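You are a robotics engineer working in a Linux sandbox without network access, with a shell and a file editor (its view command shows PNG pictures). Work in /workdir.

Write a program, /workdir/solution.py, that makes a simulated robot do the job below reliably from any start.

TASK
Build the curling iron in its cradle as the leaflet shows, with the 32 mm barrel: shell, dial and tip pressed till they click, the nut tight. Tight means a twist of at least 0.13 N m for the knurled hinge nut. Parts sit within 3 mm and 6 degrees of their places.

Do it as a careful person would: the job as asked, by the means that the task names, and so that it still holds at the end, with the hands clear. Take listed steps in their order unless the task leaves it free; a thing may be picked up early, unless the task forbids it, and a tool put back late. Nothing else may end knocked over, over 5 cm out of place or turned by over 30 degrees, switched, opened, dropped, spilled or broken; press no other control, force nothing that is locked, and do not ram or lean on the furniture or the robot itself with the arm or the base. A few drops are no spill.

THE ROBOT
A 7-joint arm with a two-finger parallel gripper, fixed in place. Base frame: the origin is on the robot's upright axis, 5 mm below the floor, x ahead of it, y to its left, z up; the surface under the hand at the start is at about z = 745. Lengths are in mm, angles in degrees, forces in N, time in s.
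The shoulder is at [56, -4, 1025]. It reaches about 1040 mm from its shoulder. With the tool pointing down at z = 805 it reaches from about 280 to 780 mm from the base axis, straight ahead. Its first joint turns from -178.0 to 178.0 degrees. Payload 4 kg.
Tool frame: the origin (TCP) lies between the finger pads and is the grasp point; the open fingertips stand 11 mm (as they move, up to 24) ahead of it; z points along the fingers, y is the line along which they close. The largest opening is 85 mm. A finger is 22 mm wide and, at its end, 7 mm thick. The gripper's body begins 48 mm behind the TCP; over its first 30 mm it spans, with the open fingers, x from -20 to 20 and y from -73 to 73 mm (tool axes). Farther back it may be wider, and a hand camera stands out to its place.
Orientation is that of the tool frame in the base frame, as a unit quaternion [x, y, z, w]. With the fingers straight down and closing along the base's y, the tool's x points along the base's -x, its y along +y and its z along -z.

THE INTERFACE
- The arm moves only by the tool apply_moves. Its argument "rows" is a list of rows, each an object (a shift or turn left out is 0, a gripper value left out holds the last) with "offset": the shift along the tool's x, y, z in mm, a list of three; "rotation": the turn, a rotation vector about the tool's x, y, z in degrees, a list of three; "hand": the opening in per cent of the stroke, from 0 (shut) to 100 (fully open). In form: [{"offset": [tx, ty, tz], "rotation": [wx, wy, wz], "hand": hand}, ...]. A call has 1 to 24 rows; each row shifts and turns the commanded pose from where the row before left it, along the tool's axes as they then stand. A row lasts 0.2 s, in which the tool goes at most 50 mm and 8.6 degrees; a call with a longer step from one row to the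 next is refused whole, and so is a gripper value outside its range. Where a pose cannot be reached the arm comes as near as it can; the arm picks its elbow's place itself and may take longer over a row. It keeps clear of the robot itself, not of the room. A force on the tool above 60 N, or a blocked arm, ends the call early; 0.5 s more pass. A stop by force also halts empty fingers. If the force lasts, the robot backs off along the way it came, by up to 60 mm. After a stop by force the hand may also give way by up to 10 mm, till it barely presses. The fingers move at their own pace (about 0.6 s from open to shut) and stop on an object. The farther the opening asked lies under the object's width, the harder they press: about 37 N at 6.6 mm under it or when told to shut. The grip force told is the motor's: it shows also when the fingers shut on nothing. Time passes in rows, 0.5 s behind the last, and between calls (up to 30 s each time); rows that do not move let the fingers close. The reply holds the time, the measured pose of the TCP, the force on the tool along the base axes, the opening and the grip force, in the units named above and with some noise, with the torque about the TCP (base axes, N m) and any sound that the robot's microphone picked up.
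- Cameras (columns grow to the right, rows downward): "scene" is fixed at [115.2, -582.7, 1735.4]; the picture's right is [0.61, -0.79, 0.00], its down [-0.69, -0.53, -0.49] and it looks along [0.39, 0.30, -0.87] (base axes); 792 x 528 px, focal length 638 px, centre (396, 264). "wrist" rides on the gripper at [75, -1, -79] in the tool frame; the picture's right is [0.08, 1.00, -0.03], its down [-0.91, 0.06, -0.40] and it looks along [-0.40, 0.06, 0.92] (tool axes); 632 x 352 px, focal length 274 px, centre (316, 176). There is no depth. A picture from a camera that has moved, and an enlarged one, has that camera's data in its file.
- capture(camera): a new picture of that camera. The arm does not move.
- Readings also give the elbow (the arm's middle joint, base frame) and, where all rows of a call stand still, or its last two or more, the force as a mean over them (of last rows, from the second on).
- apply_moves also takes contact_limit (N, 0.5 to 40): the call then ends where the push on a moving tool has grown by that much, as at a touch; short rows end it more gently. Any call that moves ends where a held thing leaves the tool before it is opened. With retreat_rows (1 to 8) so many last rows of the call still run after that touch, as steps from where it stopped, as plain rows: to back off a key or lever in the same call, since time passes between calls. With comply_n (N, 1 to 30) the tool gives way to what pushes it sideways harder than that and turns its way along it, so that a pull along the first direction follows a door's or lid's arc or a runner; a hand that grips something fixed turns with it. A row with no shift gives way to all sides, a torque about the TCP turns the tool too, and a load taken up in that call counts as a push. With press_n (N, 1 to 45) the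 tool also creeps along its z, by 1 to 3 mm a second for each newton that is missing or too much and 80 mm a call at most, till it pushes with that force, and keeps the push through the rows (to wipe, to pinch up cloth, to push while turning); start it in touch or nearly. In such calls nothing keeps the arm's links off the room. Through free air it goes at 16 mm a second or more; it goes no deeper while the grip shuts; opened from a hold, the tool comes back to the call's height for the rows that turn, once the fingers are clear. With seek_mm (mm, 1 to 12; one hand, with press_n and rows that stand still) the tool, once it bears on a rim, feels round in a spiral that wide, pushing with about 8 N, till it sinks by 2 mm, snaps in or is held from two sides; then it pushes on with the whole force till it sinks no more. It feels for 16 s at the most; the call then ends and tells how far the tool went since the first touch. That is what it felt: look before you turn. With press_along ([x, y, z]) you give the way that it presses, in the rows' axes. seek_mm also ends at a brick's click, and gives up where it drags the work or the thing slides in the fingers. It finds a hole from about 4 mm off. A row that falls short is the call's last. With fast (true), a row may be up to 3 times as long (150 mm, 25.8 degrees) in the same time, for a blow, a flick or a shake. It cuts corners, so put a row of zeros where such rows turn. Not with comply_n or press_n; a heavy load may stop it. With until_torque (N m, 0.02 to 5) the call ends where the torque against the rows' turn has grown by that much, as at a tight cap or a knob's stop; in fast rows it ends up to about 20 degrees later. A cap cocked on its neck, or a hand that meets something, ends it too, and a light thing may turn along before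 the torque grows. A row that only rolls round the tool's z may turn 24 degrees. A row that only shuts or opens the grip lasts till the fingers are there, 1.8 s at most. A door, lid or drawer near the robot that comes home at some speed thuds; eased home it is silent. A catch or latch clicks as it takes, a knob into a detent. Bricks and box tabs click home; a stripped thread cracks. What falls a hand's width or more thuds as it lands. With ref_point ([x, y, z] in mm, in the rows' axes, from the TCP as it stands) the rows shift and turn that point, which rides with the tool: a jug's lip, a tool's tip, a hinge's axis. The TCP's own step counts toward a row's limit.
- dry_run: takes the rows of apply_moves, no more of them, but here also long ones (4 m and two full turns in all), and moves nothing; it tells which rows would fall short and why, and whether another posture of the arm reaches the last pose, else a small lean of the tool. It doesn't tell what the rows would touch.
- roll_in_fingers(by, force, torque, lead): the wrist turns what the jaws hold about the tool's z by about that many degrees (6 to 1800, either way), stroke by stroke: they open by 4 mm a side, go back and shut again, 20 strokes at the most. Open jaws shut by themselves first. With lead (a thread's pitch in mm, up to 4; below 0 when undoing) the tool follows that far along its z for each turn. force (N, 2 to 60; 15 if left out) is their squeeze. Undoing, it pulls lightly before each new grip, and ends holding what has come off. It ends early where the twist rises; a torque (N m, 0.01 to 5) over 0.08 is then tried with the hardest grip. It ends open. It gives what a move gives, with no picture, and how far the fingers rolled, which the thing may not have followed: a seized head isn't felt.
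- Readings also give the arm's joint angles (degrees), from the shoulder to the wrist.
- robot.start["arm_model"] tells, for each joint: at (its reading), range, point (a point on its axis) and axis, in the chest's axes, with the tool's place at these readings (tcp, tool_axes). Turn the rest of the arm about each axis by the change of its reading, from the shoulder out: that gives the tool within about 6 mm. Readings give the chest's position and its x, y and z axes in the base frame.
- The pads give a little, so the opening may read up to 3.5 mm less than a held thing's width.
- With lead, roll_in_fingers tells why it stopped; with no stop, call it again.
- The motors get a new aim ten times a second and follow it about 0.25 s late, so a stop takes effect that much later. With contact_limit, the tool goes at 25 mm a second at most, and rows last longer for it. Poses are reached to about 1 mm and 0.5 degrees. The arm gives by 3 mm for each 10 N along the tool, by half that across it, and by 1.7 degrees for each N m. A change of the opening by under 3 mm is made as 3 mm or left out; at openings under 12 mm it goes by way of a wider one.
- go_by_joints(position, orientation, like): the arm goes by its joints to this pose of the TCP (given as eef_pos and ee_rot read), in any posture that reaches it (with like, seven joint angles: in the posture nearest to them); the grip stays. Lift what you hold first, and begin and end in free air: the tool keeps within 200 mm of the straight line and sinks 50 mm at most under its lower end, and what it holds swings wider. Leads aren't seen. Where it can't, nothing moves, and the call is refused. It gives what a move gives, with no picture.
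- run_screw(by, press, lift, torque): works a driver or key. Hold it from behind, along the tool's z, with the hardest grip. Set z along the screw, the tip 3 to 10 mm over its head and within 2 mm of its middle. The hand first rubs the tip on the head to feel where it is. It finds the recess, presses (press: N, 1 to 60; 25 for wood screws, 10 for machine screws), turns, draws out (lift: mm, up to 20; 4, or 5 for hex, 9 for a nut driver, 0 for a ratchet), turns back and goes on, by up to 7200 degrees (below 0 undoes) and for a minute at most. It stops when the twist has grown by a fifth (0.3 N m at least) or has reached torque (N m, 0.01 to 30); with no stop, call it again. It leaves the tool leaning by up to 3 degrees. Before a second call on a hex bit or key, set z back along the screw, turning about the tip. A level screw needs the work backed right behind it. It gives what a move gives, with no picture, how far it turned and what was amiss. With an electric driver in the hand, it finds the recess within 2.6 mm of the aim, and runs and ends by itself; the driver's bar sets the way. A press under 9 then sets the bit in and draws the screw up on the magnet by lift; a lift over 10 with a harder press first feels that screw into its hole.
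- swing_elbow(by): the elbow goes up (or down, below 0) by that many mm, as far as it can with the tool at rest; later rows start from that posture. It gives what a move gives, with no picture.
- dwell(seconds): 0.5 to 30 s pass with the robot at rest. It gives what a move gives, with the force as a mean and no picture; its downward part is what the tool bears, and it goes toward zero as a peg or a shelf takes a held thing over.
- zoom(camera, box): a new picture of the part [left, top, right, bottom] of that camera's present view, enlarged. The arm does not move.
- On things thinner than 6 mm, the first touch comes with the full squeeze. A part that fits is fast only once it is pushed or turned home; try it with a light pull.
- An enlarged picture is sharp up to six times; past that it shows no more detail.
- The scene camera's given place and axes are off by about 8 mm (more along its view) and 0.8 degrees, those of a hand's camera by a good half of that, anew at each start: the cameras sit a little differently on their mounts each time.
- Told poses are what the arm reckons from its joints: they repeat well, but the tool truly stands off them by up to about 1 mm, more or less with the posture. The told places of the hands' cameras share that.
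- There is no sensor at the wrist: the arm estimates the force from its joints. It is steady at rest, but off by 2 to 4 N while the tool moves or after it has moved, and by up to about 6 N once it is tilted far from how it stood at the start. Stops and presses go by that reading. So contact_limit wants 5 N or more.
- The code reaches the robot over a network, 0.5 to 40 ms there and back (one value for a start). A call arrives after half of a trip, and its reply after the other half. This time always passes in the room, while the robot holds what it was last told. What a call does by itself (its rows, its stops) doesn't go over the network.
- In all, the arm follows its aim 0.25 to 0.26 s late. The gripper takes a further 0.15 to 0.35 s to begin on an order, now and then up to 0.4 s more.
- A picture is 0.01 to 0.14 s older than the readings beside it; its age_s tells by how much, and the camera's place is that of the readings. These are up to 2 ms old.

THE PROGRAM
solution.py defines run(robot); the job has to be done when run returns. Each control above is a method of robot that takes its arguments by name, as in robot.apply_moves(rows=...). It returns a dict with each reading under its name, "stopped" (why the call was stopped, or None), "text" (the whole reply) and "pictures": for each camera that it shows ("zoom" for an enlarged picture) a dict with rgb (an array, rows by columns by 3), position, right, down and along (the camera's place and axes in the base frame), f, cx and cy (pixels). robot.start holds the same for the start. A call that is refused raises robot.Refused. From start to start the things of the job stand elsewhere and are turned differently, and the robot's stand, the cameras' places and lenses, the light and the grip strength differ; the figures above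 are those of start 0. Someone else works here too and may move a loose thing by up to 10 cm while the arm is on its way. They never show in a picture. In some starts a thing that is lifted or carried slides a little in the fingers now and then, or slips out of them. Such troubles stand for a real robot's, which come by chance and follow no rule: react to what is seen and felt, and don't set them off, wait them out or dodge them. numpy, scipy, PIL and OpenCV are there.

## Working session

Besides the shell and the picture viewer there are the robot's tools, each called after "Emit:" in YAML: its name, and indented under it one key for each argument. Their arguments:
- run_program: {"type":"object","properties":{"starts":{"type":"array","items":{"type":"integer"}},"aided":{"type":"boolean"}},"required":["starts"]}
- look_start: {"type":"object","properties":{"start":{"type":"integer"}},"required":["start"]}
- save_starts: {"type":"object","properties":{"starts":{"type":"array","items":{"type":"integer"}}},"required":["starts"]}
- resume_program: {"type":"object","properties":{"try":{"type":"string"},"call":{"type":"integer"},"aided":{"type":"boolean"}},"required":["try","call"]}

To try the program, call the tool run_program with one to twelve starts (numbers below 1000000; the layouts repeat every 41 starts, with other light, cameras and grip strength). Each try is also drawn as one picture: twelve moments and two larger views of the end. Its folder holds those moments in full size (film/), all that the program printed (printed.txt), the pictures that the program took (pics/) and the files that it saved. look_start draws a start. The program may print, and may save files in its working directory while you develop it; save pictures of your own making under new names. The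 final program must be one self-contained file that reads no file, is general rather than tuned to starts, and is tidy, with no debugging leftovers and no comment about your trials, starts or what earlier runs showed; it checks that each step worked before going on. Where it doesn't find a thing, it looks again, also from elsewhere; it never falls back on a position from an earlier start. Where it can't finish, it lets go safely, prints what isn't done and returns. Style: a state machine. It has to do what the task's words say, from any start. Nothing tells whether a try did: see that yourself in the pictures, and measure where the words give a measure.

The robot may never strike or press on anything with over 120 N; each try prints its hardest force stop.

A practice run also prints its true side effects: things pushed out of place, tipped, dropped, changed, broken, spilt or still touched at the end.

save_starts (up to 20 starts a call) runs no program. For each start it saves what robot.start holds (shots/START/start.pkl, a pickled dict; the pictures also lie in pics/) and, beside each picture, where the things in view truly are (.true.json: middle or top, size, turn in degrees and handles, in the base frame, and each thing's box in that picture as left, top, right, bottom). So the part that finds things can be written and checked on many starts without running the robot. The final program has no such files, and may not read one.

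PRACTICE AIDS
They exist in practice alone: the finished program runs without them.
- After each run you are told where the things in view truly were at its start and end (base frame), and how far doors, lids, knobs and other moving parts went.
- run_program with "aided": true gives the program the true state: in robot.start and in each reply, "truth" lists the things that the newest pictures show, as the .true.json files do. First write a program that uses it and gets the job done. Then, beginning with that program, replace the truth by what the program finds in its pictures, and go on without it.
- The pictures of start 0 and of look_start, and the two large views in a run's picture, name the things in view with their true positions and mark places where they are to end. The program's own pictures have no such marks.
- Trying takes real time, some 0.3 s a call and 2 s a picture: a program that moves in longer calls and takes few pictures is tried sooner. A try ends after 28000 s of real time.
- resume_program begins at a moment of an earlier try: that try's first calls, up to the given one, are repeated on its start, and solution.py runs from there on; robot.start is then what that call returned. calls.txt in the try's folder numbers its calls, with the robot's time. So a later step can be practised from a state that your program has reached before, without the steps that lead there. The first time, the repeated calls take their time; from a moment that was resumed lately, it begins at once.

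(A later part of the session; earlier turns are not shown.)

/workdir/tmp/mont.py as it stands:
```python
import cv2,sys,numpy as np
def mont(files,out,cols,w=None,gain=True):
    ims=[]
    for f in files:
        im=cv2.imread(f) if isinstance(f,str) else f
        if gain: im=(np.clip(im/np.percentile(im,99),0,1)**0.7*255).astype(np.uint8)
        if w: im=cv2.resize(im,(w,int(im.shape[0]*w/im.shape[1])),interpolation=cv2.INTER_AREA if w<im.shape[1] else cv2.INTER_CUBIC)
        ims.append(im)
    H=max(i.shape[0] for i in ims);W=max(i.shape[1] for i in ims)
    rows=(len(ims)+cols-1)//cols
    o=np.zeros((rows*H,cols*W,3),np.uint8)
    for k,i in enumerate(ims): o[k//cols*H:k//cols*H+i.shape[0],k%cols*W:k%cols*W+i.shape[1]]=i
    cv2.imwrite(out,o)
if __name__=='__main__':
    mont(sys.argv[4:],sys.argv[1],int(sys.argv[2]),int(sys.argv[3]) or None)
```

```bash
cd /workdir && cat src/arm.py; cat tmp/x2.py; cat tmp/d.py
```

```text
# ---------------------------------------------------------------- the arm

class Kinematics:
    """The arm's joints, to tell beforehand which poses it reaches with its elbow up."""

    def __init__(self, start):
        model = start['arm_model']
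        chest = pose(start['chest position'], np.array(start['chest axes']).T)
        self.at, self.range = np.array(model['at']), np.array(model['range'])
        self.points = apply(chest, model['point'])
        self.axes = np.array(model['axis']) @ chest[:3, :3].T
        self.axes /= norm(self.axes)[:, None]
        self.tool = chest @ pose(model['tcp'], Rotation.from_matrix(np.array(model['tool_axes']).T).as_matrix())
        self.column = self.points[0] * (1, 1, 0)
        self.wrist = (self.tool[:3, 3] - self.points[5]) @ self.tool[:3, 2]

    def forward(self, joints):
        T, points, axes = np.eye(4), [], []
        for point, axis, angle in zip(self.points, self.axes, joints - self.at):
            points.append(apply(T, point))
            axes.append(T[:3, :3] @ axis)
            R = rot(axis * angle)
            T = T @ pose(point - R @ point, R)
        return T @ self.tool, np.array(points), np.array(axes)

    def joints(self, T):
        """Joint angles for this pose with room to spare, or None."""
        _, azimuth, _, spin, _, _ = self.polar(T)
        q, ease = np.array([azimuth, 35, 0, 70, 0, 75, spin]), np.array([1, 1, .2, 1, 1, 1, 1])
        for _ in range(40):
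            F, points, axes = self.forward(q)
            error = np.r_[T[:3, 3] - F[:3, 3], 5 * rotvec(T[:3, :3] @ F[:3, :3].T)]
            if norm(error) < .2:
                spare = np.minimum(q - self.range[:, 0], self.range[:, 1] - q)
                return q if spare.min() > 2 and q[3] > 20 else None
            J = np.vstack([np.cross(axes, F[:3, 3] - points).T, 286 * axes.T])
            step = ease * (J.T @ np.linalg.solve((J * ease) @ J.T + 25 * np.eye(6), error))
            q = q + np.degrees(step) * min(1, .4 / abs(step).max())
        return None

    def polar(self, T):
        """A pose as the wrist's radius and azimuth, the TCP's height, and the hand's spin and two leans."""
        wrist = T[:3, 3] - self.wrist * T[:3, 2] - self.column
        R = rot(-heading(wrist) * Z) @ T[:3, :3] @ rot(180 * X)
        lean = np.cross(Z, R[:, 2])
        lean *= np.degrees(np.arctan2(norm(lean), R[2, 2])) / max(norm(lean), 1e-9)
        return np.array([norm(wrist[:2]), heading(wrist), T[2, 3], heading(rot(-lean) @ R[:, 0]), *lean[:2]])

    def from_polar(self, c):
        radius, azimuth, height, spin, *lean = c
        R = rot(azimuth * Z) @ rot((*lean, 0)) @ rot(spin * Z) @ rot(180 * X)
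        position = self.column + radius * rot(azimuth * Z)[:, 0] + self.wrist * R[:, 2]
        return pose((*position[:2], height), R)

    def arc(self, A, B):
        """Poses from A to B, a row apart, round the robot's column and within the last joint's range."""
        a, b = self.polar(A), self.polar(B)
        radius, azimuth, height, spin, *lean = b - a
        way = norm([radius, np.radians(azimuth) * (max(a[0], b[0]) + 100), height]) + 5 * norm(lean)
        turn = abs(azimuth + spin) + norm(lean)
        n = max(1, int(np.ceil(way / 44)), int(np.ceil(turn / 8)))
        return [self.from_polar(a + (b - a) * (i + 1) / n) for i in range(n)]


class Arm:
    """The robot's controls in the base frame. `aim` is the pose that the arm was last told."""

    def __init__(self, robot):
        self.robot, self.reply = robot, robot.start
        self.kinematics = Kinematics(robot.start)
        self.aim = self.pose
        self.camera_fix = np.eye(4)
        self.heard = ''
        self._set_lens(robot.start['pictures']['wrist'])

    def _set_lens(self, picture):
        self.lens = dict(picture, rgb=np.zeros_like(picture['rgb']))
        self.mount = inv(self.pose) @ camera_of(picture)

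    def call(self, name, **arguments):
        reply = getattr(self.robot, name)(**arguments)
        if 'eef_pos' in reply:
            self.reply = reply
            self.heard += reply['text']
        return reply

    @property
    def pose(self):
        return pose(self.reply['eef_pos'], Rotation.from_quat(self.reply['ee_rot']).as_matrix())

    @property
    def gap(self):
        return self.reply['finger_gap']

    def follow(self, poses, **options):
        """Pass through these poses, a row each. Tells whether the arm came to the end unstopped."""
        for i in range(0, len(poses), 24):
            path = [self.aim, *poses[i:i + 24]]
            steps = [change(A, B) for A, B in zip(path, path[1:])]
            rows = [{'offset': d[:3].tolist(), 'rotation': d[3:].tolist()} for d in steps]
            if self.call('apply_moves', rows=rows, **options)['stopped']:
                self.aim = self._stopped_at(path)
                return False
            self.aim = path[-1]
        off = change(self.aim, self.pose)
        if 'contact_limit' not in options:
            self.aim = moved(self.aim, self.aim, off * (.5 if norm(off[:3]) < 1.2 else .9))
        return True

    def _stopped_at(self, path):
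        """Where a stop leaves the aim: on a straight path, as far along it as the tool got."""
        start, way = path[0][:3, 3], path[-1][:3, 3] - path[0][:3, 3]
        if norm(change(path[0], path[-1])[3:]) > 1 or norm(way) < .1:
            return self.pose
        return pose(start + way * ((self.pose[:3, 3] - start) @ way) / (way @ way), path[-1][:3, :3])

    def line(self, T, step=44, **options):
        d = change(self.aim, T)
        n = max(1, int(np.ceil(norm(d[:3]) / step)), int(np.ceil(norm(d[3:]) / 8)))
        return self.follow([moved(self.aim, self.aim, d * (i + 1) / n) for i in range(n)], **options)

    def settle(self, T):
        """Go to a pose, and take up what the readings show to be missing."""
        for _ in range(4):
            self.line(T)
            if norm(T[:3, 3] - self.pose[:3, 3]) < .45:
                break

    def push(self, direction, force):
        """Push till the force is reached, and ease off there."""
        return not self.line(pose(direction * (12 + .6 * force)) @ self.aim, step=1.6, contact_limit=force)

    def raise_elbow(self):
        if abs(self.reply['joint angles'][2]) > 15:
            self.call('swing_elbow', by=300)

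    def jump(self, T):
        """Go to a pose by the joints, into the posture with the elbow up."""
        self.call('go_by_joints', position=T[:3, 3].tolist(), like=self.kinematics.joints(T).tolist(),
                  orientation=Rotation.from_matrix(T[:3, :3]).as_quat().tolist())
        self.aim = T

    def open(self, gap):
        self.call('apply_moves', rows=[{'hand': min(100, gap / .85)}])

    def shut(self):
        self.open(0)

    def view(self, T):
        """The empty picture that the hand's camera would have at this pose of the tool."""
        camera = T @ self.mount
        axes = dict(zip(('right', 'down', 'along', 'position'), camera[:3].T))
        return Shot(dict(self.lens, **axes), self.camera_fix, [(hand_shape(round(self.gap)), T)])

    def shot(self, box=None):
        """A picture of the hand's camera, whole or of a box in it."""
        if box is None:
            picture = self.call('capture', camera='wrist')['pictures']['wrist']
        else:
            picture = self.call('zoom', camera='wrist', box=[int(b) for b in box])['pictures']['zoom']
        return Shot(picture, self.camera_fix, [(hand_shape(round(self.gap)), self.pose)])

    def shots(self, points, margin=6, most=3):
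        """Enlarged pictures that together show these points, as far as they are in view."""
        view = self.view(self.pose)
        points = np.vstack([points + margin * k * axis for axis in (X, Y) for k in (-1, 1)])
        uv = view.project(points)
        uv = uv[(uv > -20).all(1) & (uv < view.size + 20).all(1)]
        if not len(uv):
            return []
        uv = np.clip(uv, 0, view.size)
        long_side = np.argmax(np.ptp(uv, axis=0) / view.size)
        count = int(np.clip(np.ceil(2.6 * np.ptp(uv[:, long_side]) / view.size[long_side]), 1, most))
        cuts = np.linspace(uv[:, long_side].min(), uv[:, long_side].max(), count + 1)
        shots = []
        for lo, hi in zip(cuts, cuts[1:]):
            part = uv[(uv[:, long_side] > lo - 8) & (uv[:, long_side] < hi + 8)]
            if len(part):
                size = view.size * np.clip((np.ptp(part, axis=0) / view.size).max(), .2, 1)
                corner = np.clip((part.min(0) + part.max(0) - size) / 2, 0, view.size - size)
                shots.append(self.shot([*corner, *(corner + size)]))
        return shots


SH=dict(lower=lower_shell_shape(),barrel=barrel_shape(),board=board_shape(),swivel=swivel_shape(),button=button_shape(),upper=upper_shell_shape(),dial=dial_shape(),clamp=clamp_shape(),nut=nut_shape(),tip=tip_shape(),cradle=cradle_shape())
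AT=dict(lower=(538.41,-392.84,-85.25),upper=(300.34,-514.67,-166.72),barrel=(487.93,199.7,-97.24),board=(285.51,-389.86,-150.44),swivel=(430.9,-416.29,39.02),button=(388.98,423.88,-167),dial=(355.27,-403.64,147),nut=(413.93,92.94,130),tip=(398.65,364.36,-117.94),clamp=(369.05,-154.78,90.46))
# seat, fingertips, width, entry height
PL=dict(lower=((84.5,0,16.8),(-5,0,3),36,16),barrel=((-17.85,0,17.2),(3,0,14),21.8,48),board=((84,0,25.15),(1.6,0,10.5),17.4,12),swivel=((153.85,0,25.15),(0,0,10.2),23.1,12),
 button=((114.5,0,37),(0,0,9),11.8,12),upper=((84.5,0,33.8),(-3,0,2.5),35.6,30),dial=((54.5,0,51.5),(0,0,2.5),21.5,12),clamp=((-17.85,0,29.8),(62,-44,2),5.4,20),nut=((-17.85,0,54.8),(0,0,4.5),21.5,14))
def outline(shape,T):
    return apply(T,shape.edges(apply(inv(T),(500,0,2000)))[0][::3])
def run(robot):
    try: work(robot)
    finally: save()
def work(robot):
    a=Arm(robot);k=a.kinematics
    a.camera_fix=pose((.34,6.88,.52),rot((-.07,-.04,-.24)))
    C=flat(515.48,-76.79,738.25,-96.84);table=738.2
    a.jump(down((500,-200,1000),-100))
    def travel(T):
        a.follow(k.arc(a.aim,T))
    def look(name,T,rng,free,tag,frame=None):
        shots=a.shots(outline(SH[name],T))
        t=time.process_time()
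        S=search(shots,SH[name],T,rng,frame) if max(rng)>0 else T
        f=refine(shots,SH[name],S,free,frame,prior=T)
        log(tag,shots,name,f.pose)
        print('  ',tag,name,len(shots),'share %.2f'%f.share,change(T,f.pose),'sd',np.sqrt(np.diag(np.linalg.inv(f.information)))[:3],'cpu %.1f'%(time.process_time()-t))
        return f.pose
    def guess(name):
        a.shot()
        full=dict(lower='lower handle shell',upper='upper handle shell').get(name)
        for t in a.truth:
            if t['name']==full and name=='upper': return flat(*t['centre'][:2],table,t['yaw'])
        return flat(*AT[name][:2],table,AT[name][2])
    PL['tip']=((-174,0,17.95),(0,0,6),31.5,0)
    placed={}
    for name,(seat,tips,width,entry) in PL.items():
        print('==',name)
        rnd=name in('button','dial','nut')
        T=flat(*AT[name][:2],table,AT[name][2])
        seatT=C@pose(seat)
        if name=='button': seatT=placed['board']@pose((30.5,0,12))
        if name=='dial': seatT=placed['board']@pose((-29.6,0,26.3))
        G=down(np.array(tips)+Z*fingertips(width),180 if name in('clamp','barrel') else 0)
        if name in('button','nut'): T=flat(*AT[name][:2],table,heading(T[:2,3])-90)
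        if name=='nut': seatT=seatT@flat(yaw=90)
        if name=='dial': G=G@flat(yaw=90)
        if k.joints(T@G) is None: G=G@flat(yaw=180)
        a.open(width+14)
        travel(raised(T@G,100));a.raise_elbow();show(a,'elbow %s'%a.reply['joint angles'],raised(T@G,100))
        if name=='upper':
            for h in (90,80,70,60,50,40,30,25):
                a.line(raised(T@G,h));print(h,xyy(guess(name))[:4])
            T=guess(name);a.line(raised(T@G,100))
        T=look(name,T,(3,3,0,0,0,0 if rnd else 2),(3,3,.3,.05,.05,.001 if rnd else 2),'table')
        a.line(raised(T@G,40));a.settle(raised(T@G,25))
        a.line(T@G,contact_limit=10);show(a,'down',T@G)
        a.shut();show(a,'shut',T@G)
        H=inv(a.pose)@T
        H=pose((H[0,3]-inv(G)[0,3],0,H[2,3]-inv(G)[2,3]))@inv(G)
        a.line(raised(a.aim,80))
        free=(2,.3,.5,.2,.001,.001) if rnd else (2,.3,.5,.2,1.5,.2)
        goal=seatT@inv(H)
        way=X if name=='tip' else -Z
        way=C[:3,:3]@way
        if name=='tip': entry=15
        before=lambda d:pose(-way*d)@goal
        travel(raised(before(entry),max(5,a.aim[2,3]-before(entry)[2,3])));a.raise_elbow()
        a.line(before(entry+3))
        H2=inv(a.pose)@look(name,a.pose@H,(0,)*6,free,'hand2',a.pose)
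        if name=='tip':
            B=look('barrel',placed['barrel'],(0,)*6,(1,1,.5,.01,.3,.5),'hover')
            seatT=B@pose((-156.2,0,.75))
        goal=seatT@inv(H2)
        a.settle(before(entry));show(a,'hover',goal)
        a.line(before(-4),step=4,contact_limit=7);show(a,'touch',goal)
        for F in dict(button=(10,15,22,30),upper=(10,18,26,38),dial=(10,18,26,38),tip=(10,18,26,38),lower=(12,),barrel=(12,),board=(12,),swivel=(12,),clamp=(8,)).get(name,()):
            a.push(way,F);show(a,'push%d'%F,goal)
        look(name,a.pose@H2,(0,)*6,free,'hand3',a.pose)
        if name=='nut':
            for i in range(5):
                a.call('roll_in_fingers',by=1800,force=20,torque=.2,lead=1);show(a,'roll %s'%a.reply['joint angles'],goal);a.aim=a.pose
                if 'stop' in a.reply['text'] or 'twist' in a.reply['text']: break
        a.open(width+8);show(a,'open',goal)
        U=raised(a.aim,80);a.line(U);show(a,'up',U)
        placed[name]=look(name,seatT,(0,)*6,(2,2,2,.5,.5,.001 if rnd else 1),'placed')
        print('   truth',[(t['centre'],t['yaw'],t['tilt']) for t in a.truth if name in t['name'] and 'thi' not in t['name']])
import sys,os,json,glob; sys.path.insert(0,'/workdir/tmp')
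for f in os.environ.get('SRC','head vision models arm parts find').split():
    if os.path.exists(f'/workdir/src/{f}.py'): exec(open(f'/workdir/src/{f}.py').read())
import pickle,time
from mont import mont
np.set_printoptions(precision=2,suppress=True,linewidth=170)
SH=dict(lower=lower_shell_shape(),barrel=barrel_shape(),board=board_shape(),swivel=swivel_shape(),button=button_shape(),upper=upper_shell_shape(),dial=dial_shape(),clamp=clamp_shape(),nut=nut_shape(),tip=tip_shape(),cradle=cradle_shape())
def xyy(T): return np.r_[T[:3,3],Rotation.from_matrix(T[:3,:3]).as_euler('ZYX',degrees=True)]
def bright(rgb):
    im=np.ascontiguousarray(rgb[...,::-1]); return (np.clip(im/np.percentile(im,99.5),0,1)**0.7*255).astype(np.uint8)
def rundir(n): return glob.glob('/workdir/runs/%03d_*'%int(n))[0]
@lru_cache(None)
def picfiles(run):
    d=rundir(run);f=sorted(glob.glob(d+'/pics/*.png'),key=lambda s:int(os.path.basename(s).split('_')[0]))
    f=[x[:-4] for x in f if not os.path.basename(x).startswith('000')]
    calls=[int(l.split()[0]) for l in open(d+'/calls.txt') if l.split()[-1] in('zoom','capture')]
    return f,dict(zip(calls,f))
def picture(run,m):
    f,byc=picfiles(run);b=f[m['k']-1] if 'k' in m else byc[m['n']]
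    p=json.load(open(b+'.json'));p['rgb']=cv2.imread(b+'.png')[...,::-1];return p
def load_shot(run,m,fix=None):
    s=Shot(picture(run,m),m['fix'] if fix is None else fix,[(hand_shape(round(m['gap'])),m['T'])]);s.meta=m;return s
def load_log(run): return pickle.load(open(rundir(run)+'/log.pkl','rb'))
def overlay(shot,items,k=1):
    im=cv2.resize(bright(shot.rgb),None,fx=k,fy=k,interpolation=cv2.INTER_CUBIC)
    for shape,T in items:
        e=Edges(shot,shape,T,1,3000)
        if not e.n: continue
        o,w=e.nearest(0,.4)
        for (u,v),oo,ww in zip(e.uv,o,w):
            good=ww>.2 and abs(oo)<.35+.5*e.pixel
            cv2.circle(im,(int(((u+.5)*k-.5)*16),int(((v+.5)*k-.5)*16)),16,(0,255,0) if good else (255,0,255),-1,cv2.LINE_AA,4)
    return im
def label(im,t):
    cv2.putText(im,t,(4,14),0,.5,(0,0,0),3);cv2.putText(im,t,(4,14),0,.5,(0,255,255),1);return im
```

View /workdir/tmp/leaf.png

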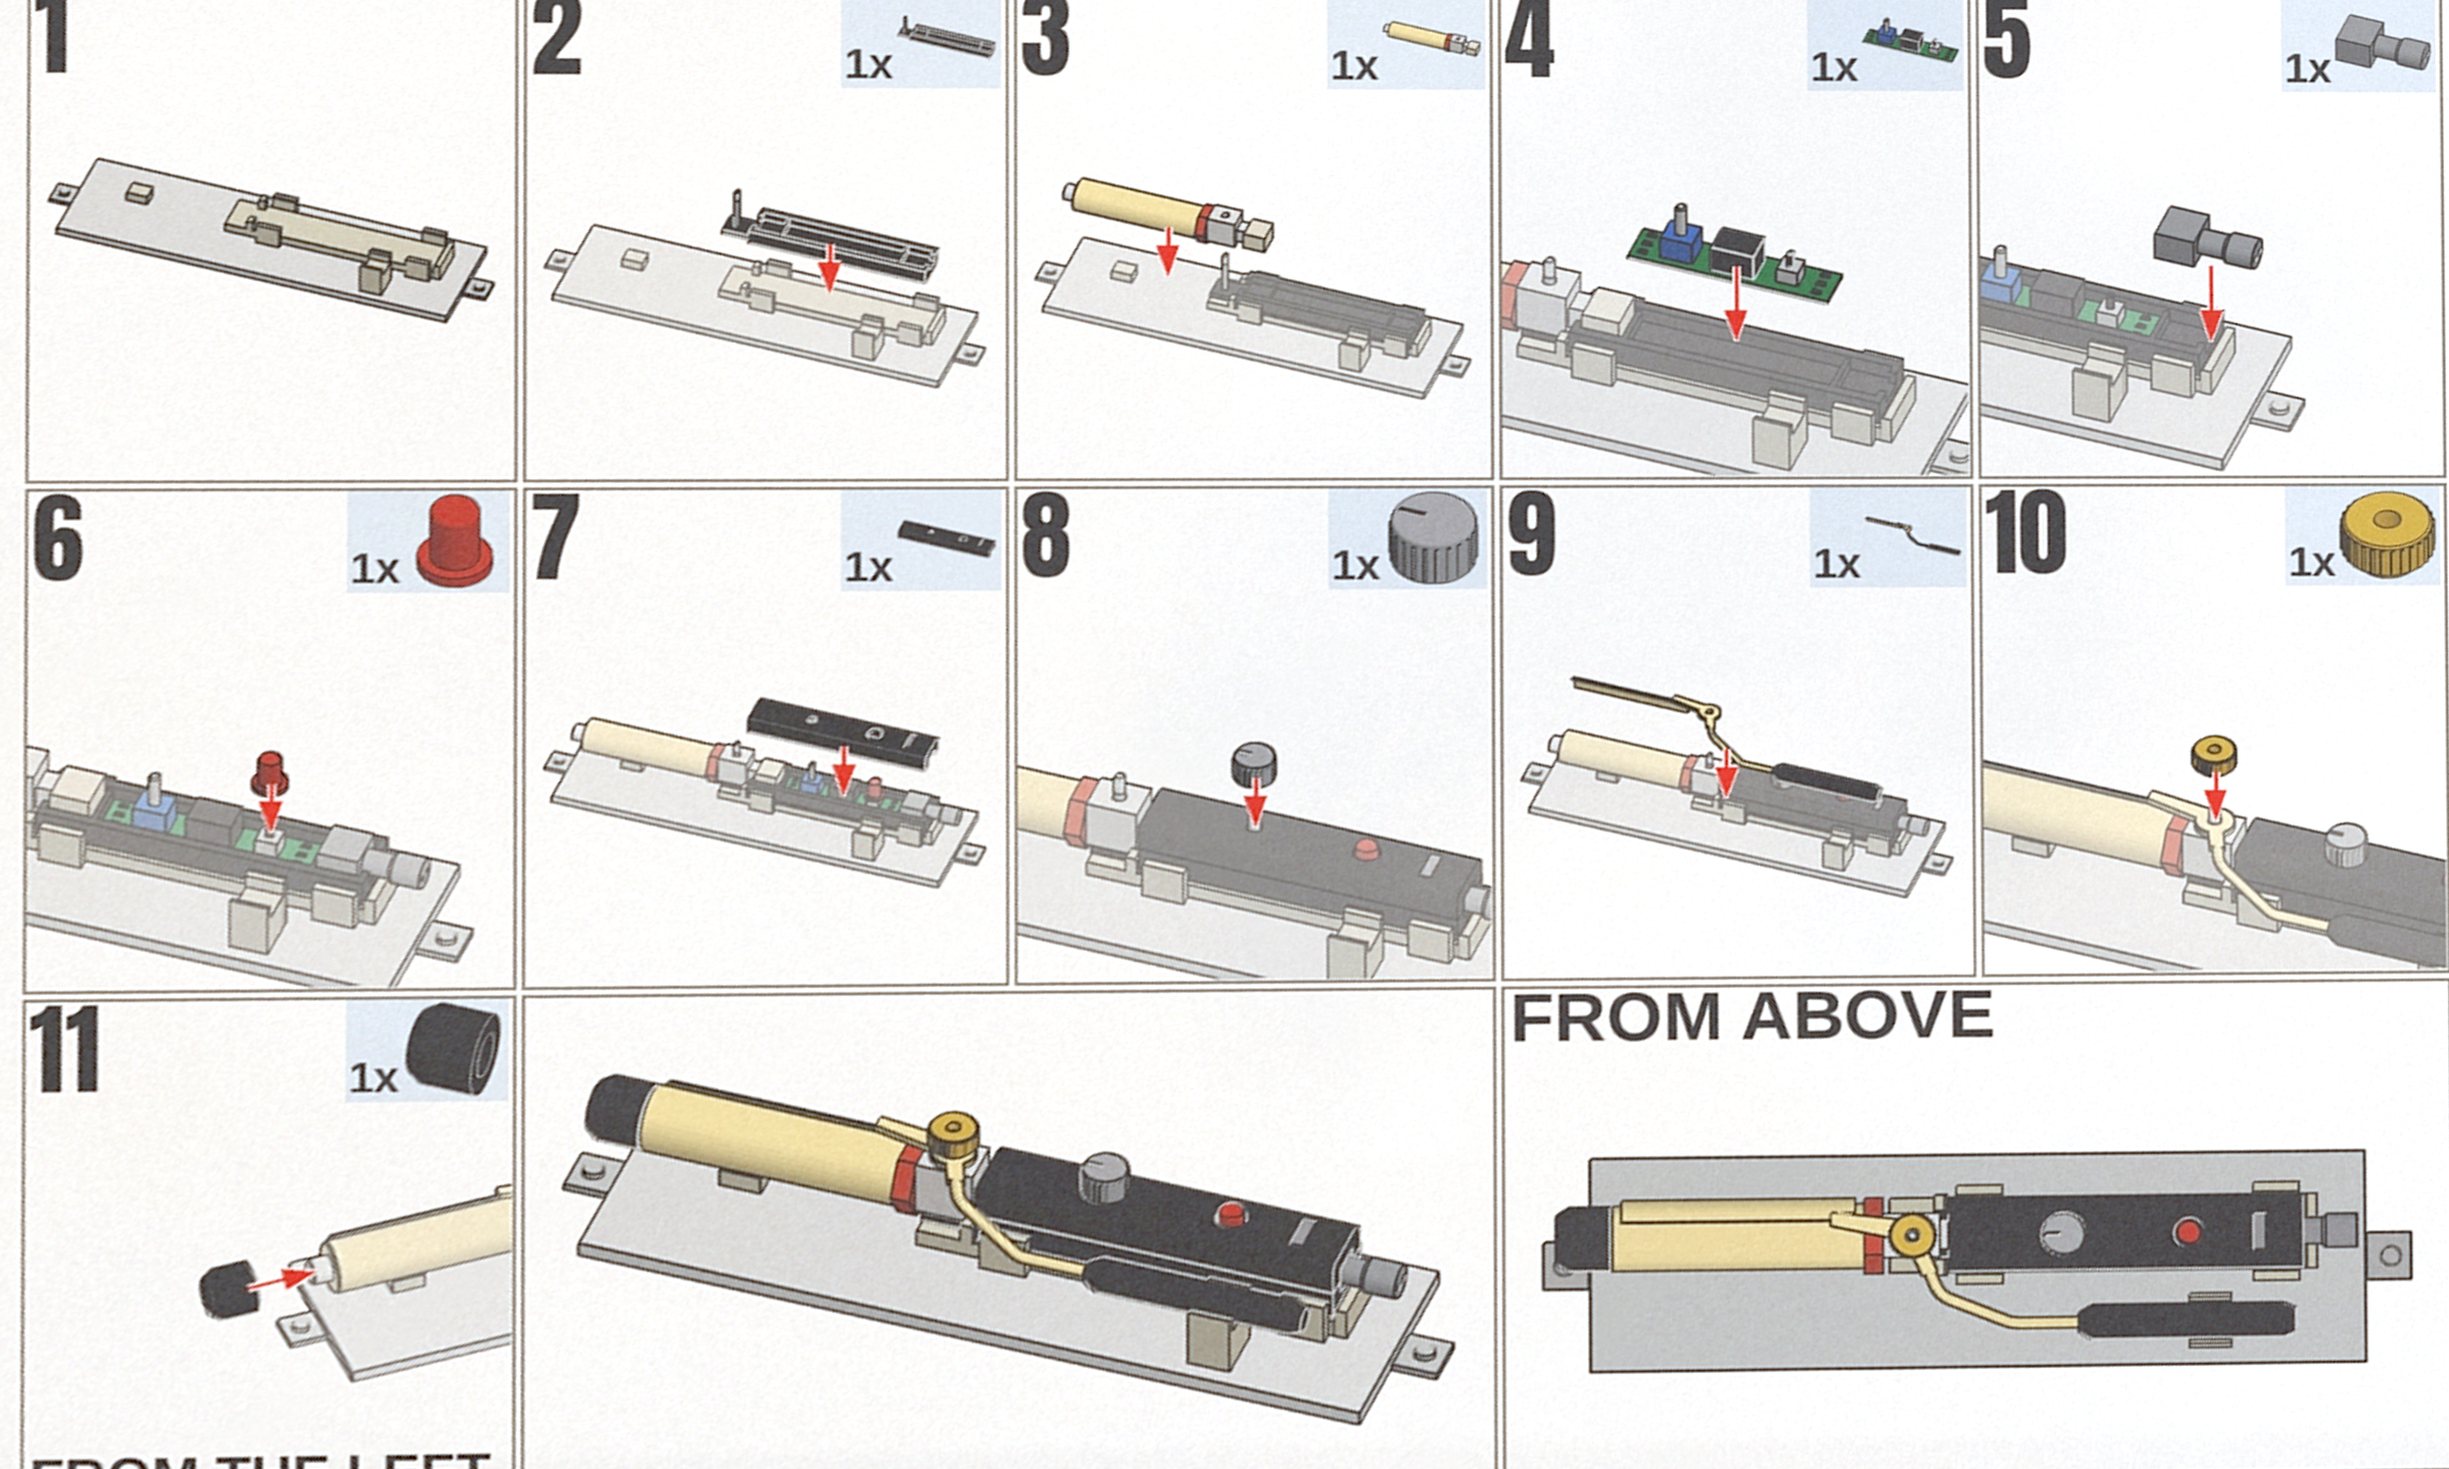

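```bash
cd /workdir && ls runs/* pics start0/pics old shots/14 shots/14/pics; cat tmp/x3.py; cat solution.py; cat tmp/v.py tmp/mont.py; cat runs/012_start14/printed.txt | cut -c1-260 | head -150
```

```text
old:
base.py
vision.py

pics:

runs/002_start0:
calls.txt
film.png
pics
printed.txt
solution.py

runs/003_start0:
calls.txt
film.png
printed.txt
solution.py

runs/004_start0:
calls.txt
film.png
log.pkl
printed.txt
solution.py

runs/005_start0:
calls.txt
film.png
printed.txt
solution.py

runs/006_start14:
calls.txt
film.png
log.pkl
printed.txt
solution.py

runs/007_start14:
calls.txt
film.png
printed.txt
solution.py

runs/008_start14:
calls.txt
film.png
printed.txt
solution.py

runs/009_start14:
film.png
log.pkl
printed.txt
solution.py

runs/010_start14:
calls.txt
film.png
log.pkl
printed.txt
solution.py

runs/011_start14:
calls.txt
film.png
printed.txt
solution.py

runs/012_start14:
calls.txt
film.png
log.pkl
printed.txt
solution.py

runs/013_start14:
calls.txt
film.png
log.pkl
printed.txt
solution.py

runs/014_start14:
calls.txt
film.png
log.pkl
printed.txt
solution.py
under.pkl

runs/015_start14:
calls.txt
film.png
log.pkl
printed.txt
solution.py
under.pkl

runs/016_start14:
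calls.txt
film.png
printed.txt
solution.py

shots/14:
pics
start.pkl

shots/14/pics:
000_scene.json
000_scene.png
000_scene.true.json
000_wrist.json
000_wrist.png
000_wrist.true.json

start0/pics:
000_scene.json
000_scene.png
000_wrist.json
000_wrist.png

SH=dict(lower=lower_shell_shape(),barrel=barrel_shape(),board=board_shape(),swivel=swivel_shape(),button=button_shape(),upper=upper_shell_shape(),dial=dial_shape(),clamp=clamp_shape(),nut=nut_shape(),tip=tip_shape(),cradle=cradle_shape())
AT=dict(lower=(538.41,-392.84,-85.25),upper=(300.34,-514.67,-166.72),barrel=(487.93,199.7,-97.24),board=(285.51,-389.86,-150.44),swivel=(430.9,-416.29,39.02),button=(388.98,423.88,-167),dial=(355.27,-403.64,147),nut=(413.93,92.94,130),tip=(398.65,364.36,-117.94),clamp=(369.05,-154.78,90.46))
# seat, fingertips, width, entry height
PL=dict(lower=((84.5,0,16.8),(-5,0,3),36,16),barrel=((-17.85,0,17.2),(3,0,14),21.8,48),board=((84,0,25.15),(1.6,0,10.5),17.4,12),swivel=((153.85,0,25.15),(0,0,10.2),23.1,12),
 button=((114.5,0,37),(0,0,9),11.8,12),upper=((84.5,0,33.8),(-3,0,2.5),35.6,30),dial=((54.5,0,51.5),(0,0,2.5),21.5,12),clamp=((-17.85,0,29.8),(62,-44,2),5.4,20),nut=((-17.85,0,54.8),(0,0,4.5),21.5,14))
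def outline(shape,T):
    return apply(T,shape.edges(apply(inv(T),(500,0,2000)))[0][::3])
def run(robot):
    try: work(robot)
    finally: save()
def work(robot):
    a=Arm(robot);k=a.kinematics
    a.camera_fix=pose((.34,6.88,.52),rot((-.07,-.04,-.24)))
    C=flat(515.48,-76.79,738.25,-96.84);table=738.2
    a.jump(down((500,-200,1000),-100))
    def travel(T):
        a.follow(k.arc(a.aim,T))
    def look(name,T,rng,free,tag,frame=None):
        shots=a.shots(outline(SH[name],T))
        t=time.process_time()
        S=search(shots,SH[name],T,rng,frame) if max(rng)>0 else T
        f=refine(shots,SH[name],S,free,frame,prior=T)
        log(tag,shots,name,f.pose)
        print('  ',tag,name,len(shots),'share %.2f'%f.share,change(T,f.pose),'sd',np.sqrt(np.diag(np.linalg.inv(f.information)))[:3],'cpu %.1f'%(time.process_time()-t))
        return f.pose
    cam=Shot(robot.start['pictures']['scene']);eye=cam.cam[:3,3];out=[]
    for name in ('upper',):
        seat,tips,width,entry=PL[name]
        rnd=name in('button','dial','nut')
        T=flat(*AT[name][:2],table,AT[name][2])
        if rnd: T=flat(*AT[name][:2],table,heading(T[:2,3])-90)
        G=down(np.array(tips)+Z*fingertips(width),0)
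        a.open(width+14);travel(raised(T@G,100))
        T=look(name,T,(3,3,0,0,0,0 if rnd else 2),(3,3,.3,.05,.05,.001 if rnd else 2),'table')
        a.settle(raised(T@G,25));a.line(T@G,contact_limit=10);a.shut();a.line(raised(T@G,250));show(a,'held')
        travel(k.from_polar((420,40,1050,-90,0,0)));a.call('swing_elbow',by=300)
        travel(k.from_polar((380,78,1100,-90,0,-45)))
        travel(k.from_polar((330,78,1200,-90,0,-90)))
        V=k.from_polar((300,78,1350,-90,0,-128));travel(V);show(a,'up %s'%a.reply['joint angles'],V)
        for tilt in ((0,0,0),(0,15,0),(20,0,0)):
            a.line(V@pose(R=rot(tilt)));show(a,'shown')
            for x in ((0,) if rnd else (-45,45)):
                c=cam.project(apply(a.pose,(x,0,28)))
                r=a.call('zoom',camera='scene',box=[int(c[0]-105),int(c[1]-70),int(c[0]+105),int(c[1]+70)])
                out.append((name,r['pictures']['zoom'],a.pose,inv(G)))
        a.line(V);show(a,'back %s'%a.reply['joint angles']);travel(k.from_polar((330,78,1200,-90,0,-90)));show(a,'back %s'%a.reply['joint angles'])
        pickle.dump(out,open('under.pkl','wb'))
import numpy as np
def run(robot):
    p0=np.array(robot.start['eef_pos'])
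    from scipy.spatial.transform import Rotation
    R=Rotation.from_quat(robot.start['ee_rot']).as_matrix()
    base={'clock','eef_pos','ee_rot','ft_force','moment','finger_gap','gripper_force','joint angles','elbow','chest position','chest axes','text','pictures','stopped','mean force',"joints allow a turn about the tool's z of"}
    def go(tag,name='apply_moves',**k):
        r=getattr(robot,name)(**k);p=(np.array(r['eef_pos'])-p0)@R
        if tag: print(tag,'t',r['clock'],p.round(1),r.get('mean force',r['ft_force']),(r['stopped'] or '')[:18],{k:v for k,v in r.items() if k not in base and 'stopped' not in k})
        return p
    def to(q):
        p=go('',rows=[{'offset':[0,0,-14]}])
        for i in range(2): p=go('',rows=[{'offset':(np.array(q)-p).tolist()}])
        return p
    for o in ((0,0),(1,0),(0,1),(-1,-1)):
        print('start',to((*o,-2.5)).round(1))
        go('touch',rows=[{'offset':[0,0,2]}]*7,contact_limit=6)
        go('seek',rows=[{}]*2,press_n=8,seek_mm=2.5)
    for o in ((0,0),(1,0),(0,1),(-1,-1)):
        print('start',to((*o,-2.5)).round(1))
        p=go('bear',rows=[{'offset':[0,0,2.5]}]*2)
        last=np.zeros(2)
        pts=[r*np.array([np.cos(a),np.sin(a)]) for r,n in((.7,8),(1.4,16),(2.1,20)) for a in np.arange(n)*2*np.pi/n]
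        for i in range(0,len(pts),2):
            if p[2]>1.6: break
            rows=[]
            for q in pts[i:i+2]: rows.append({'offset':[*(q-last),0]});last=q
            p=go(' slide %s'%last.round(1),rows=rows)
        go('down',rows=[{'offset':[0,0,2]}]*7,contact_limit=6)
# v.py run pattern... : overlays of logged fits
exec(open('/workdir/tmp/d.py').read())
run=sys.argv[1];ims=[]
for i,e in enumerate(load_log(run)):
    key='%d:%s:%s'%(i,e['name'],e['tag'])
    if any(re.search(p,key) for p in sys.argv[2:]):
        for m in e['shots']:
            sh=SH.get(e['name']) or SHAPES[e['name']]
            ims.append(label(overlay(load_shot(run,m),[(sh,e['T'])]),key+' #%d'%m['n']))
print(len(ims));mont(ims[:15],'/workdir/tmp/a.png',3,gain=False)
import cv2,sys,numpy as np
def mont(files,out,cols,w=None,gain=True):
    ims=[]
    for f in files:
        im=cv2.imread(f) if isinstance(f,str) else f
        if gain: im=(np.clip(im/np.percentile(im,99),0,1)**0.7*255).astype(np.uint8)
        if w: im=cv2.resize(im,(w,int(im.shape[0]*w/im.shape[1])),interpolation=cv2.INTER_AREA if w<im.shape[1] else cv2.INTER_CUBIC)
        ims.append(im)
    H=max(i.shape[0] for i in ims);W=max(i.shape[1] for i in ims)
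    rows=(len(ims)+cols-1)//cols
    o=np.zeros((rows*H,cols*W,3),np.uint8)
    for k,i in enumerate(ims): o[k//cols*H:k//cols*H+i.shape[0],k%cols*W:k%cols*W+i.shape[1]]=i
    cv2.imwrite(out,o)
if __name__=='__main__':
    mont(sys.argv[4:],sys.argv[1],int(sys.argv[2]),int(sys.argv[3]) or None)
== lower
3 t6 elbow [-39.3, 50.8, -0.2, 61.3, -0.1, 68.2, -45.8] err [ 0.4  -0.14 -0.44] F [-0.4, -0.7, 1.5] gap 50.6 0.1  
   table lower 3 share 0.98 [ 0.09 -0.23  0.19  0.   -0.02  0.03] sd [0.08 0.03 0.13] cpu 0.1
12 t12 down err [-0.77  0.16 -1.23] F [0.9, 0.6, 2.4] gap 49.9 0.0  
13 t14 shut err [-0.47 -0.14  0.27] F [0.54, -0.49, 2.46] gap 35.8 68.2  
   hand2 lower 3 share 0.98 [ 0.04 -0.09  0.73 -0.05 -0.18 -0.32] sd [0.08 0.05 0.12] cpu 0.1
20 t18 hover err [-0.04 -0.16 15.76] F [0.7, 0.4, 3.9] gap 35.8 68.3  
21 t19 touch err [ 0.16 -0.66 10.56] F [0.7, -0.6, 1.7] gap 35.8 68.2 stopped in row 4 
22 t22 push12 err [0.56 0.14 0.96] F [-1.0, 0.9, 2.8] gap 35.8 68.2 stopped in row 10 
   hand3 lower 3 share 0.98 [ 0.33 -0.12 -0.32 -0.03 -0.01 -0.04] sd [0.08 0.05 0.12] cpu 0.1
26 t23 open err [0.46 0.14 0.86] F [-0.96, 0.69, 2.59] gap 44.2 0.0  
27 t24 up err [-0.13 -0.2   1.2 ] F [-0.2, 1.6, 2.5] gap 44.2 0.0  
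   placed lower 3 share 0.96 [ 0.25  0.8   0.65  0.03 -0.25 -0.02] sd [0.09 0.05 0.23] cpu 0.1
   truth [([507.0, -146.0, 780.0], -97.0, 0)]
== barrel
33 t31 elbow [10.3, 34.5, -21.7, 95.4, 14.9, 53.2, 45.3] err [ 0.35 -0.12 -0.09] F [0.4, -1.7, 0.9] gap 35.8 0.1  out of reach, approached as far as the arm can: row 1
   table barrel 2 share 0.99 [ 0.07  0.56  0.03 -0.01 -0.   -0.01] sd [0.09 0.05 0.24] cpu 0.0
39 t35 down err [ 0.3   0.02 -0.02] F [2.6, 0.3, 1.5] gap 35.8 0.0  
40 t37 shut err [0.4  0.02 0.08] F [2.42, 0.19, 1.85] gap 22.1 69.2  
   hand2 barrel 3 share 0.98 [-0.05  0.01  0.25 -0.08 -0.07  0.31] sd [0.14 0.07 0.2 ] cpu 0.0
48 t44 hover err [ 0.25 -0.05 48.24] F [1.4, 0.3, 1.4] gap 22.1 68.3  
49 t48 touch err [ 0.15 -0.75  0.64] F [-1.0, 0.2, 4.9] gap 22.1 68.6 stopped in row 14 
50 t49 push12 err [0.35 0.05 0.74] F [0.2, 0.5, 1.4] gap 22.1 68.5 stopped in row 6 
   hand3 barrel 3 share 0.98 [-0.21  0.04 -0.07 -0.    0.23  0.07] sd [0.15 0.07 0.2 ] cpu 0.0
54 t50 open err [-0.35 -0.35  0.74] F [0.77, -0.02, 2.0] gap 30.4 0.1  
55 t51 up err [-0.17  0.16  0.1 ] F [0.0, 1.5, 2.5] gap 30.4 0.2  
   placed barrel 2 share 0.98 [ 0.56 -0.23  0.51 -0.05 -0.03 -0.05] sd [0.22 0.14 0.38] cpu 0.0
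   truth [([523.0, -3.0, 773.0], -97.0, 90)]
== board
61 t61 elbow [-44.5, 31.3, 23.3, 101.0, -15.2, 51.0, -76.0] err [-0.42 -0.05  0.96] F [-0.2, 0.6, 2.4] gap 30.4 0.1  out of reach, approached as far as the arm can: row 1
   table board 2 share 0.99 [-0.07 -0.1   0.6  -0.01  0.    0.02] sd [0.07 0.03 0.2 ] cpu 0.1
69 t66 down err [ 0.47  0.53 -0.24] F [2.1, 0.2, -2.0] gap 30.4 0.0  
70 t67 shut err [ 0.47  0.43 -0.04] F [1.92, 0.16, -1.87] gap 17.9 68.8  
   hand2 board 2 share 0.96 [ 0.   -0.07 -0.08  0.02  0.08  0.08] sd [0.11 0.08 0.17] cpu 0.0
78 t76 hover err [-0.13  0.33 11.82] F [-0.5, -0.1, 0.2] gap 17.9 68.4  
79 t78 touch err [0.37 0.63 0.32] F [-1.8, -0.3, 4.4] gap 17.9 68.6 stopped in row 4 
80 t79 push12 err [0.57 0.63 0.22] F [-0.8, -1.9, 3.4] gap 17.9 68.3 stopped in row 6 
   hand3 board 2 share 0.97 [-0.55 -0.04 -0.06 -0.03  0.42 -0.09] sd [0.11 0.08 0.17] cpu 0.0
83 t80 open err [0.57 0.63 0.22] F [-0.65, -1.86, 2.93] gap 25.6 0.0  
84 t81 up err [0.99 0.19 0.3 ] F [-0.7, -0.5, 2.1] gap 25.6 0.1  
   placed board 2 share 0.98 [-0.87  0.5  -0.17 -0.24  0.4  -0.29] sd [0.1  0.03 0.25] cpu 0.0
   truth [([506.0, -159.0, 781.0], -97.0, 0)]
== swivel
89 t88 elbow [-58.8, 44.3, -19.6, 76.2, 15.5, 62.1, 76.4] err [ 0.4  -0.21 -0.21] F [0.9, 0.4, 1.6] gap 37.8 0.1  out of reach, approached as far as the arm can: row 1
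   table swivel 1 share 0.92 [ 0.28  0.31 -0.1  -0.    0.   -0.49] sd [0.09 0.08 0.27] cpu 0.0
96 t93 down err [-0.73 -0.63 -0.11] F [0.5, 2.2, 2.7] gap 37.8 0.1  
97 t94 shut err [-0.83 -0.53 -0.01] F [0.4, 2.21, 2.77] gap 23.7 68.8  
   hand2 swivel 2 share 0.92 [-0.41 -0.07  0.7   0.    0.71  0.04] sd [0.14 0.1  0.21] cpu 0.0
107 t103 hover err [ 0.76  0.25 12.01] F [0.1, 0.0, 2.1] gap 23.7 68.8  
108 t105 touch err [-0.44 -0.15  0.61] F [1.2, 0.7, 2.5] gap 23.7 68.8 stopped in row 5 
109 t107 push12 err [ 0.06 -0.25  0.51] F [1.4, 1.9, 3.4] gap 23.7 68.3 stopped in row 5 
   hand3 swivel 2 share 0.92 [-0.04  0.04  0.09  0.03 -0.17  0.07] sd [0.15 0.1  0.22] cpu 0.0
112 t108 open err [ 0.06 -0.35  0.51] F [1.77, 1.67, 2.87] gap 31.4 0.1  
113 t109 up err [-0.45  0.11  0.3 ] F [0.1, 0.9, 2.2] gap 31.4 0.0  
   placed swivel 1 share 0.80 [ 1.52  0.33  2.72 -0.09  0.81  0.17] sd [0.23 0.15 0.55] cpu 0.0
   truth [([495.0, -245.0, 772.0], -97.0, 4)]
== button
116 t115 elbow [55.3, 39.7, 5.5, 82.3, -3.9, 58.3, -91.5] err [-0.48 -0.78  1.  ] F [-0.6, -0.8, 3.0] gap 25.9 0.0  
   table button 1 share 0.99 [-0.45 -0.16 -0.03  0.    0.   -0.  ] sd [0.12 0.05 0.29] cpu 0.0
123 t120 down err [ 0.66  0.23 -0.17] F [-0.7, -0.6, 3.4] gap 25.9 0.0  
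124 t121 shut err [ 0.56  0.23 -0.27] F [-0.8, -0.72, 3.34] gap 12.2 68.4  
   hand2 button 1 share 0.95 [ 0.01 -0.77  0.09 -0.09 -0.    0.  ] sd [0.26 0.1  0.39] cpu 0.0
133 t131 hover err [ 0.08  0.35 12.05] F [1.4, 0.8, 1.4] gap 12.2 68.7  
134 t132 touch err [0.38 0.05 7.45] F [-1.2, -0.3, 3.3] gap 12.2 68.2 stopped in row 3 
135 t134 push10 err [0.58 0.05 7.45] F [-0.8, 2.1, 4.2] gap 12.2 68.5 stopped in row 5 
136 t136 push15 err [ 0.68 -0.15  7.35] F [-1.4, 1.4, 3.1] gap 12.2 69.2 stopped in row 8 
137 t138 push22 err [ 0.58 -0.15  7.25] F [-1.6, 0.2, 4.2] gap 12.2 68.6 stopped in row 10 
138 t141 push30 err [0.78 0.05 3.15] F [-1.0, 0.9, 6.2] gap 12.2 68.8 stopped in row 14 
   hand3 button 1 share 0.92 [ 0.31  0.51  0.25  0.09 -0.    0.  ] sd [0.27 0.11 0.4 ] cpu 0.0
140 t143 open err [-0.52  0.35  1.75] F [-0.35, 0.99, 4.01] gap 20.5 0.1  
141 t144 up err [-0.45  0.22 -0.5 ] F [-0.2, 1.3, 1.9] gap 20.5 0.1  
   placed button 1 share 0.96 [ 0.4   0.87  3.73  0.57 -0.02 -0.  ] sd [0.31 0.09 0.89] cpu 0.0
   truth [([503.0, -190.0, 788.0], 137.0, 1)]
== upper
145 t149 elbow [-56.5, 44.9, 15.8, 75.1, -12.6, 61.9, -92.8] err [ 0.24 -0.12 -0.99] F [0.3, 0.8, 2.5] gap 49.3 0.2  out of reach, approached as far as the arm can: row 1
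90 [ 301.  -514.   738.2 -167. ]
80 [ 301.  -514.   738.2 -167. ]
70 [ 301.  -514.   738.2 -167. ]
60 [ 301.  -514.   738.2 -167. ]
50 [ 301.  -514.   738.2 -167. ]
40 [ 301.  -514.   738.2 -167. ]
30 [ 301.  -514.   738.2 -167. ]
25 [ 301.  -514.   738.2 -167. ]
   table upper 2 share 0.99 [ 0.66  0.22  0.31 -0.   -0.01  0.33] sd [0.1  0.05 0.2 ] cpu 0.0
171 t163 down err [-0.13  0.67  0.8 ] F [1.8, 0.8, 2.0] gap 49.3 0.0  
172 t164 shut err [-0.03 -0.03  0.9 ] F [0.3, 0.66, 2.78] gap 35.8 68.4  
   hand2 upper 3 share 0.92 [-0.01 -0.57  1.92 -0.1   0.01  0.01] sd [0.09 0.07 0.18] cpu 0.0
182 t174 hover err [ 0.01 -0.29 30.38] F [1.1, 0.8, 2.6] gap 35.8 68.8  
183 t176 touch err [ 0.41 -0.39 10.28] F [-0.7, -0.3, 3.3] gap 35.8 68.4 stopped in row 7 
184 t178 push10 err [ 0.11 -1.19  9.18] F [-1.6, 2.1, 4.7] gap 35.8 68.3 stopped in row 6 
185 t180 push18 err [ 0.21 -0.59  7.58] F [0.2, 0.1, 4.4] gap 35.8 68.3 stopped in row 10 
186 t183 push26 err [ 0.11 -1.09  7.18] F [-0.5, 0.7, 7.0] gap 35.8 69.1 stopped in row 11 
187 t186 push38 err [ 0.11 -1.09  6.68] F [-1.4, -2.3, 4.4] gap 35.8 68.5 stopped in row 14 
   hand3 upper 3 share 0.93 [-0.2  -0.01  0.51 -0.01 -1.27 -0.08] sd [0.09 0.07 0.18] cpu 0.0
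191 t188 open err [-0.39 -0.89  6.48] F [0.13, -1.14, 0.96] gap 43.5 0.1  
192 t190 up err [-0.79  0.17 -2.1 ] F [-1.8, 0.8, 1.1] gap 43.5 0.0  
   placed upper 2 share 0.97 [ 1.32  0.46  4.88 -0.41 -1.83 -0.49] sd [0.16 0.12 0.37] cpu 0.0
   truth [([506.0, -161.0, 785.0], -97.0, 3)]
== dial
197 t198 elbow [-66.0, 38.0, -19.3, 90.4, 14.4, 54.0, 98.6] err [-0.17  0.14  1.2 ] F [-1.1, 0.2, 1.9] gap 35.5 0.1  out of reach, approached as far as the arm can: row 1
   table dial 1 share 0.91 [ 0.09 -0.11 -0.13 -0.   -0.   -0.  ] sd [0.07 0.14 0.29] cpu 0.0
203 t203 down err [-0.15 -0.   -0.48] F [0.1, 0.3, 3.9] gap 35.5 0.0  
204 t204 shut err [-0.15 -0.   -0.28] F [0.52, 0.45, 3.92] gap 21.8 68.4  
   hand2 dial 1 share 1.00 [-0.03  0.34 -0.33  0.    0.01  0.  ] sd [0.22 0.08 0.31] cpu 0.0
214 t218 hover err [-0.28 -0.11 11.61] F [-0.2, 1.3, 2.1] gap 21.8 69.0  
215 t219 touch err [-0.28 -0.21  2.81] F [-2.8, -0.1, 3.4] gap 21.8 68.3 stopped in row 4 
216 t221 push10 err [ 0.82 -0.31  2.91] F [-0.3, 0.3, 4.1] gap 21.8 68.8 stopped in row 5 
217 t223 push18 err [ 0.72 -0.11  2.81] F [-2.1, 2.5, 4.1] gap 21.8 68.6 stopped in row 8 
218 t225 push26 err [ 0.82 -0.11  0.41] F [0.0, 2.0, 6.0] gap 21.8 68.9 stopped in row 10 
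219 t229 push38 err [ 1.12 -0.51  0.41] F [0.6, 0.8, 5.7] gap 21.8 68.8 stopped in row 14 
   hand3 dial 1 share 1.00 [-0.04  0.17 -0.03  0.   -0.    0.  ] sd [0.22 0.08 0.31] cpu 0.0
221 t230 open err [ 0.72  0.49 -0.79] F [-0.34, 0.71, 3.23] gap 30.1 0.0  
222 t231 up err [-0.22  0.11 -0.8 ] F [1.1, 0.4, 0.3] gap 30.1 0.1  
   placed dial 1 share 1.00 [ 0.54  0.88  1.1   0.17 -0.07  0.  ] sd [0.09 0.29 0.72] cpu 0.0
   truth [([510.0, -130.0, 798.0], -97.0, 0)]
== clamp
225 t236 elbow [-24.1, 23.2, -12.2, 116.9, 7.4, 40.5, -82.0] err [-0.15  0.53 -0.2 ] F [1.3, -0.3, 2.1] gap 18.9 0.0  
   table clamp 2 share 0.76 [ 0.18 -0.    0.01  0.    0.   -0.04] sd [0.09 0.09 0.22] cpu 0.0
231 t240 down err [-0.29  0.27  0.1 ] F [-0.1, 0.1, 1.6] gap 18.9 0.1  
232 t242 shut err [ 0.21 -0.53  0.1 ] F [-0.69, -0.19, 2.12] gap 5.8 66.9  
   hand2 clamp 3 share 0.87 [ 0.01 -0.47  0.76  0.01  0.42  0.07] sd [0.1  0.11 0.3 ] cpu 0.0
240 t251 hover err [ 0.16 -0.13 20.23] F [-0.9, -2.6, 1.5] gap 5.8 66.5  
241 t253 touch err [ 0.26 -0.43  0.73] F [-1.1, -0.1, 2.0] gap 5.8 66.6 stopped in row 7 
242 t254 push8 err [ 0.16 -0.43  0.63] F [-1.1, 1.4, 2.8] gap 5.8 66.7 stopped in row 4 
   hand3 clamp 3 share 0.88 [-0.53  0.09  0.5   0.01  0.32 -0.05] sd [0.1  0.1  0.28] cpu 0.0
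246 t256 open err [ 0.26 -0.43  0.63] F [-1.03, 0.37, 2.9] gap 12.8 0.1  
247 t257 up err [0.14 0.08 0.1 ] F [0.7, -1.0, 2.7] gap 12.8 0.0  
   placed clamp 3 share 0.90 [ 0.25  1.33 -0.1   0.49 -0.62 -0.06] sd [0.12 0.15 0.54] cpu 0.0
   truth [([499.0, -78.0, 782.0], -97.0, 3)]
== nut
253 t264 elbow [33.7, 23.4, 25.2, 117.5, -14.4, 42.1, -76.8] err [ 0.07 -0.64 -0.5 ] F [1.4, 1.4, 2.0] gap 35.8 0.0  out of reach, approached as far as the arm can: row 1
   table nut 1 share 0.95 [-0.2   0.01 -0.02 -0.   -0.    0.  ] sd [0.12 0.06 0.28] cpu 0.0
257 t267 down err [ 0.   -0.04 -0.18] F [0.8, 0.9, 2.0] gap 35.8 0.2  
258 t268 shut err [0.   0.06 0.02] F [0.78, 0.84, 2.22] gap 22.4 69.1  
   hand2 nut 1 share 0.99 [-0.17 -0.08  0.01 -0.01 -0.    0.  ] sd [0.23 0.08 0.31] cpu 0.0
263 t273 hover err [-0.06  0.01 14.34] F [0.2, 0.2, 2.2] gap 22.4 68.7  
264 t274 touch err [-0.26 -0.29  7.14] F [-1.0, 0.6, 3.4] gap 22.4 68.9 stopped in row 4 
   hand3 nut 1 share 0.99 [-0.31 -0.1   0.11 -0.   -0.    0.  ] sd [0.23 0.08 0.32] cpu 0.0
266 t337 roll [27.6, 46.9, 57.5, 103.3, -47.6, 57.2, -167.2] err [-1.76  0.91  4.14] F [-0.26, 0.52, 4.61] gap 33.9 0.1  fingers rolled: 930.0 | strokes: 6
267 t409 roll [27.7, 47.2, 57.5, 102.9, -47.1, 57.3, -168.2] err [-1.06 -0.49  3.24] F [0.68, -0.09, 3.09] gap 33.3 0.2  fingers rolled: 900.0 | strokes: 6
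268 t448 roll [16.5, 39.9, 36.6, 102.0, -29.9, 48.3, -97.9] err [ 0.04 -0.29  3.14] F [-0.79, 0.78, 2.97] gap 33.9 0.0 the twist at the wrist rose to the torque asked for fingers rolled: 322.0 | strokes: 4
269 t448 open err [ 0.04 -0.29  3.14] F [-0.69, 0.77, 2.99] gap 29.1 0.1  
270 t449 up err [ 0.1 -0.8  1. ] F [0.5, 1.5, 2.1] gap 29.1 0.1  
   placed nut 1 share 0.99 [-0.68 -1.66  3.93  0.09  0.2  -0.  ] sd [0.2  0.26 0.78] cpu 0.0
   truth [([517.0, -59.0, 801.0], -158.0, 0)]
== tip
274 t456 elbow [54.2, 35.8, 11.5, 91.8, -8.6, 53.3, -157.2] err [-1.15 -0.76 -0.7 ] F [0.6, 1.1, 2.5] gap 45.1 0.1  out of reach, approached as far as the arm can: row 1
   table tip 1 share 0.94 [ 0.09 -0.22 -0.03  0.    0.01 -0.04] sd [0.09 0.05 0.24] cpu 0.0
280 t461 down err [-0.21 -0.28  0.33] F [1.4, -0.2, 1.5] gap 45.1 0.0  
281 t463 shut err [0.39 0.02 0.23] F [0.26, -0.04, 1.87] gap 30.7 68.4  
```

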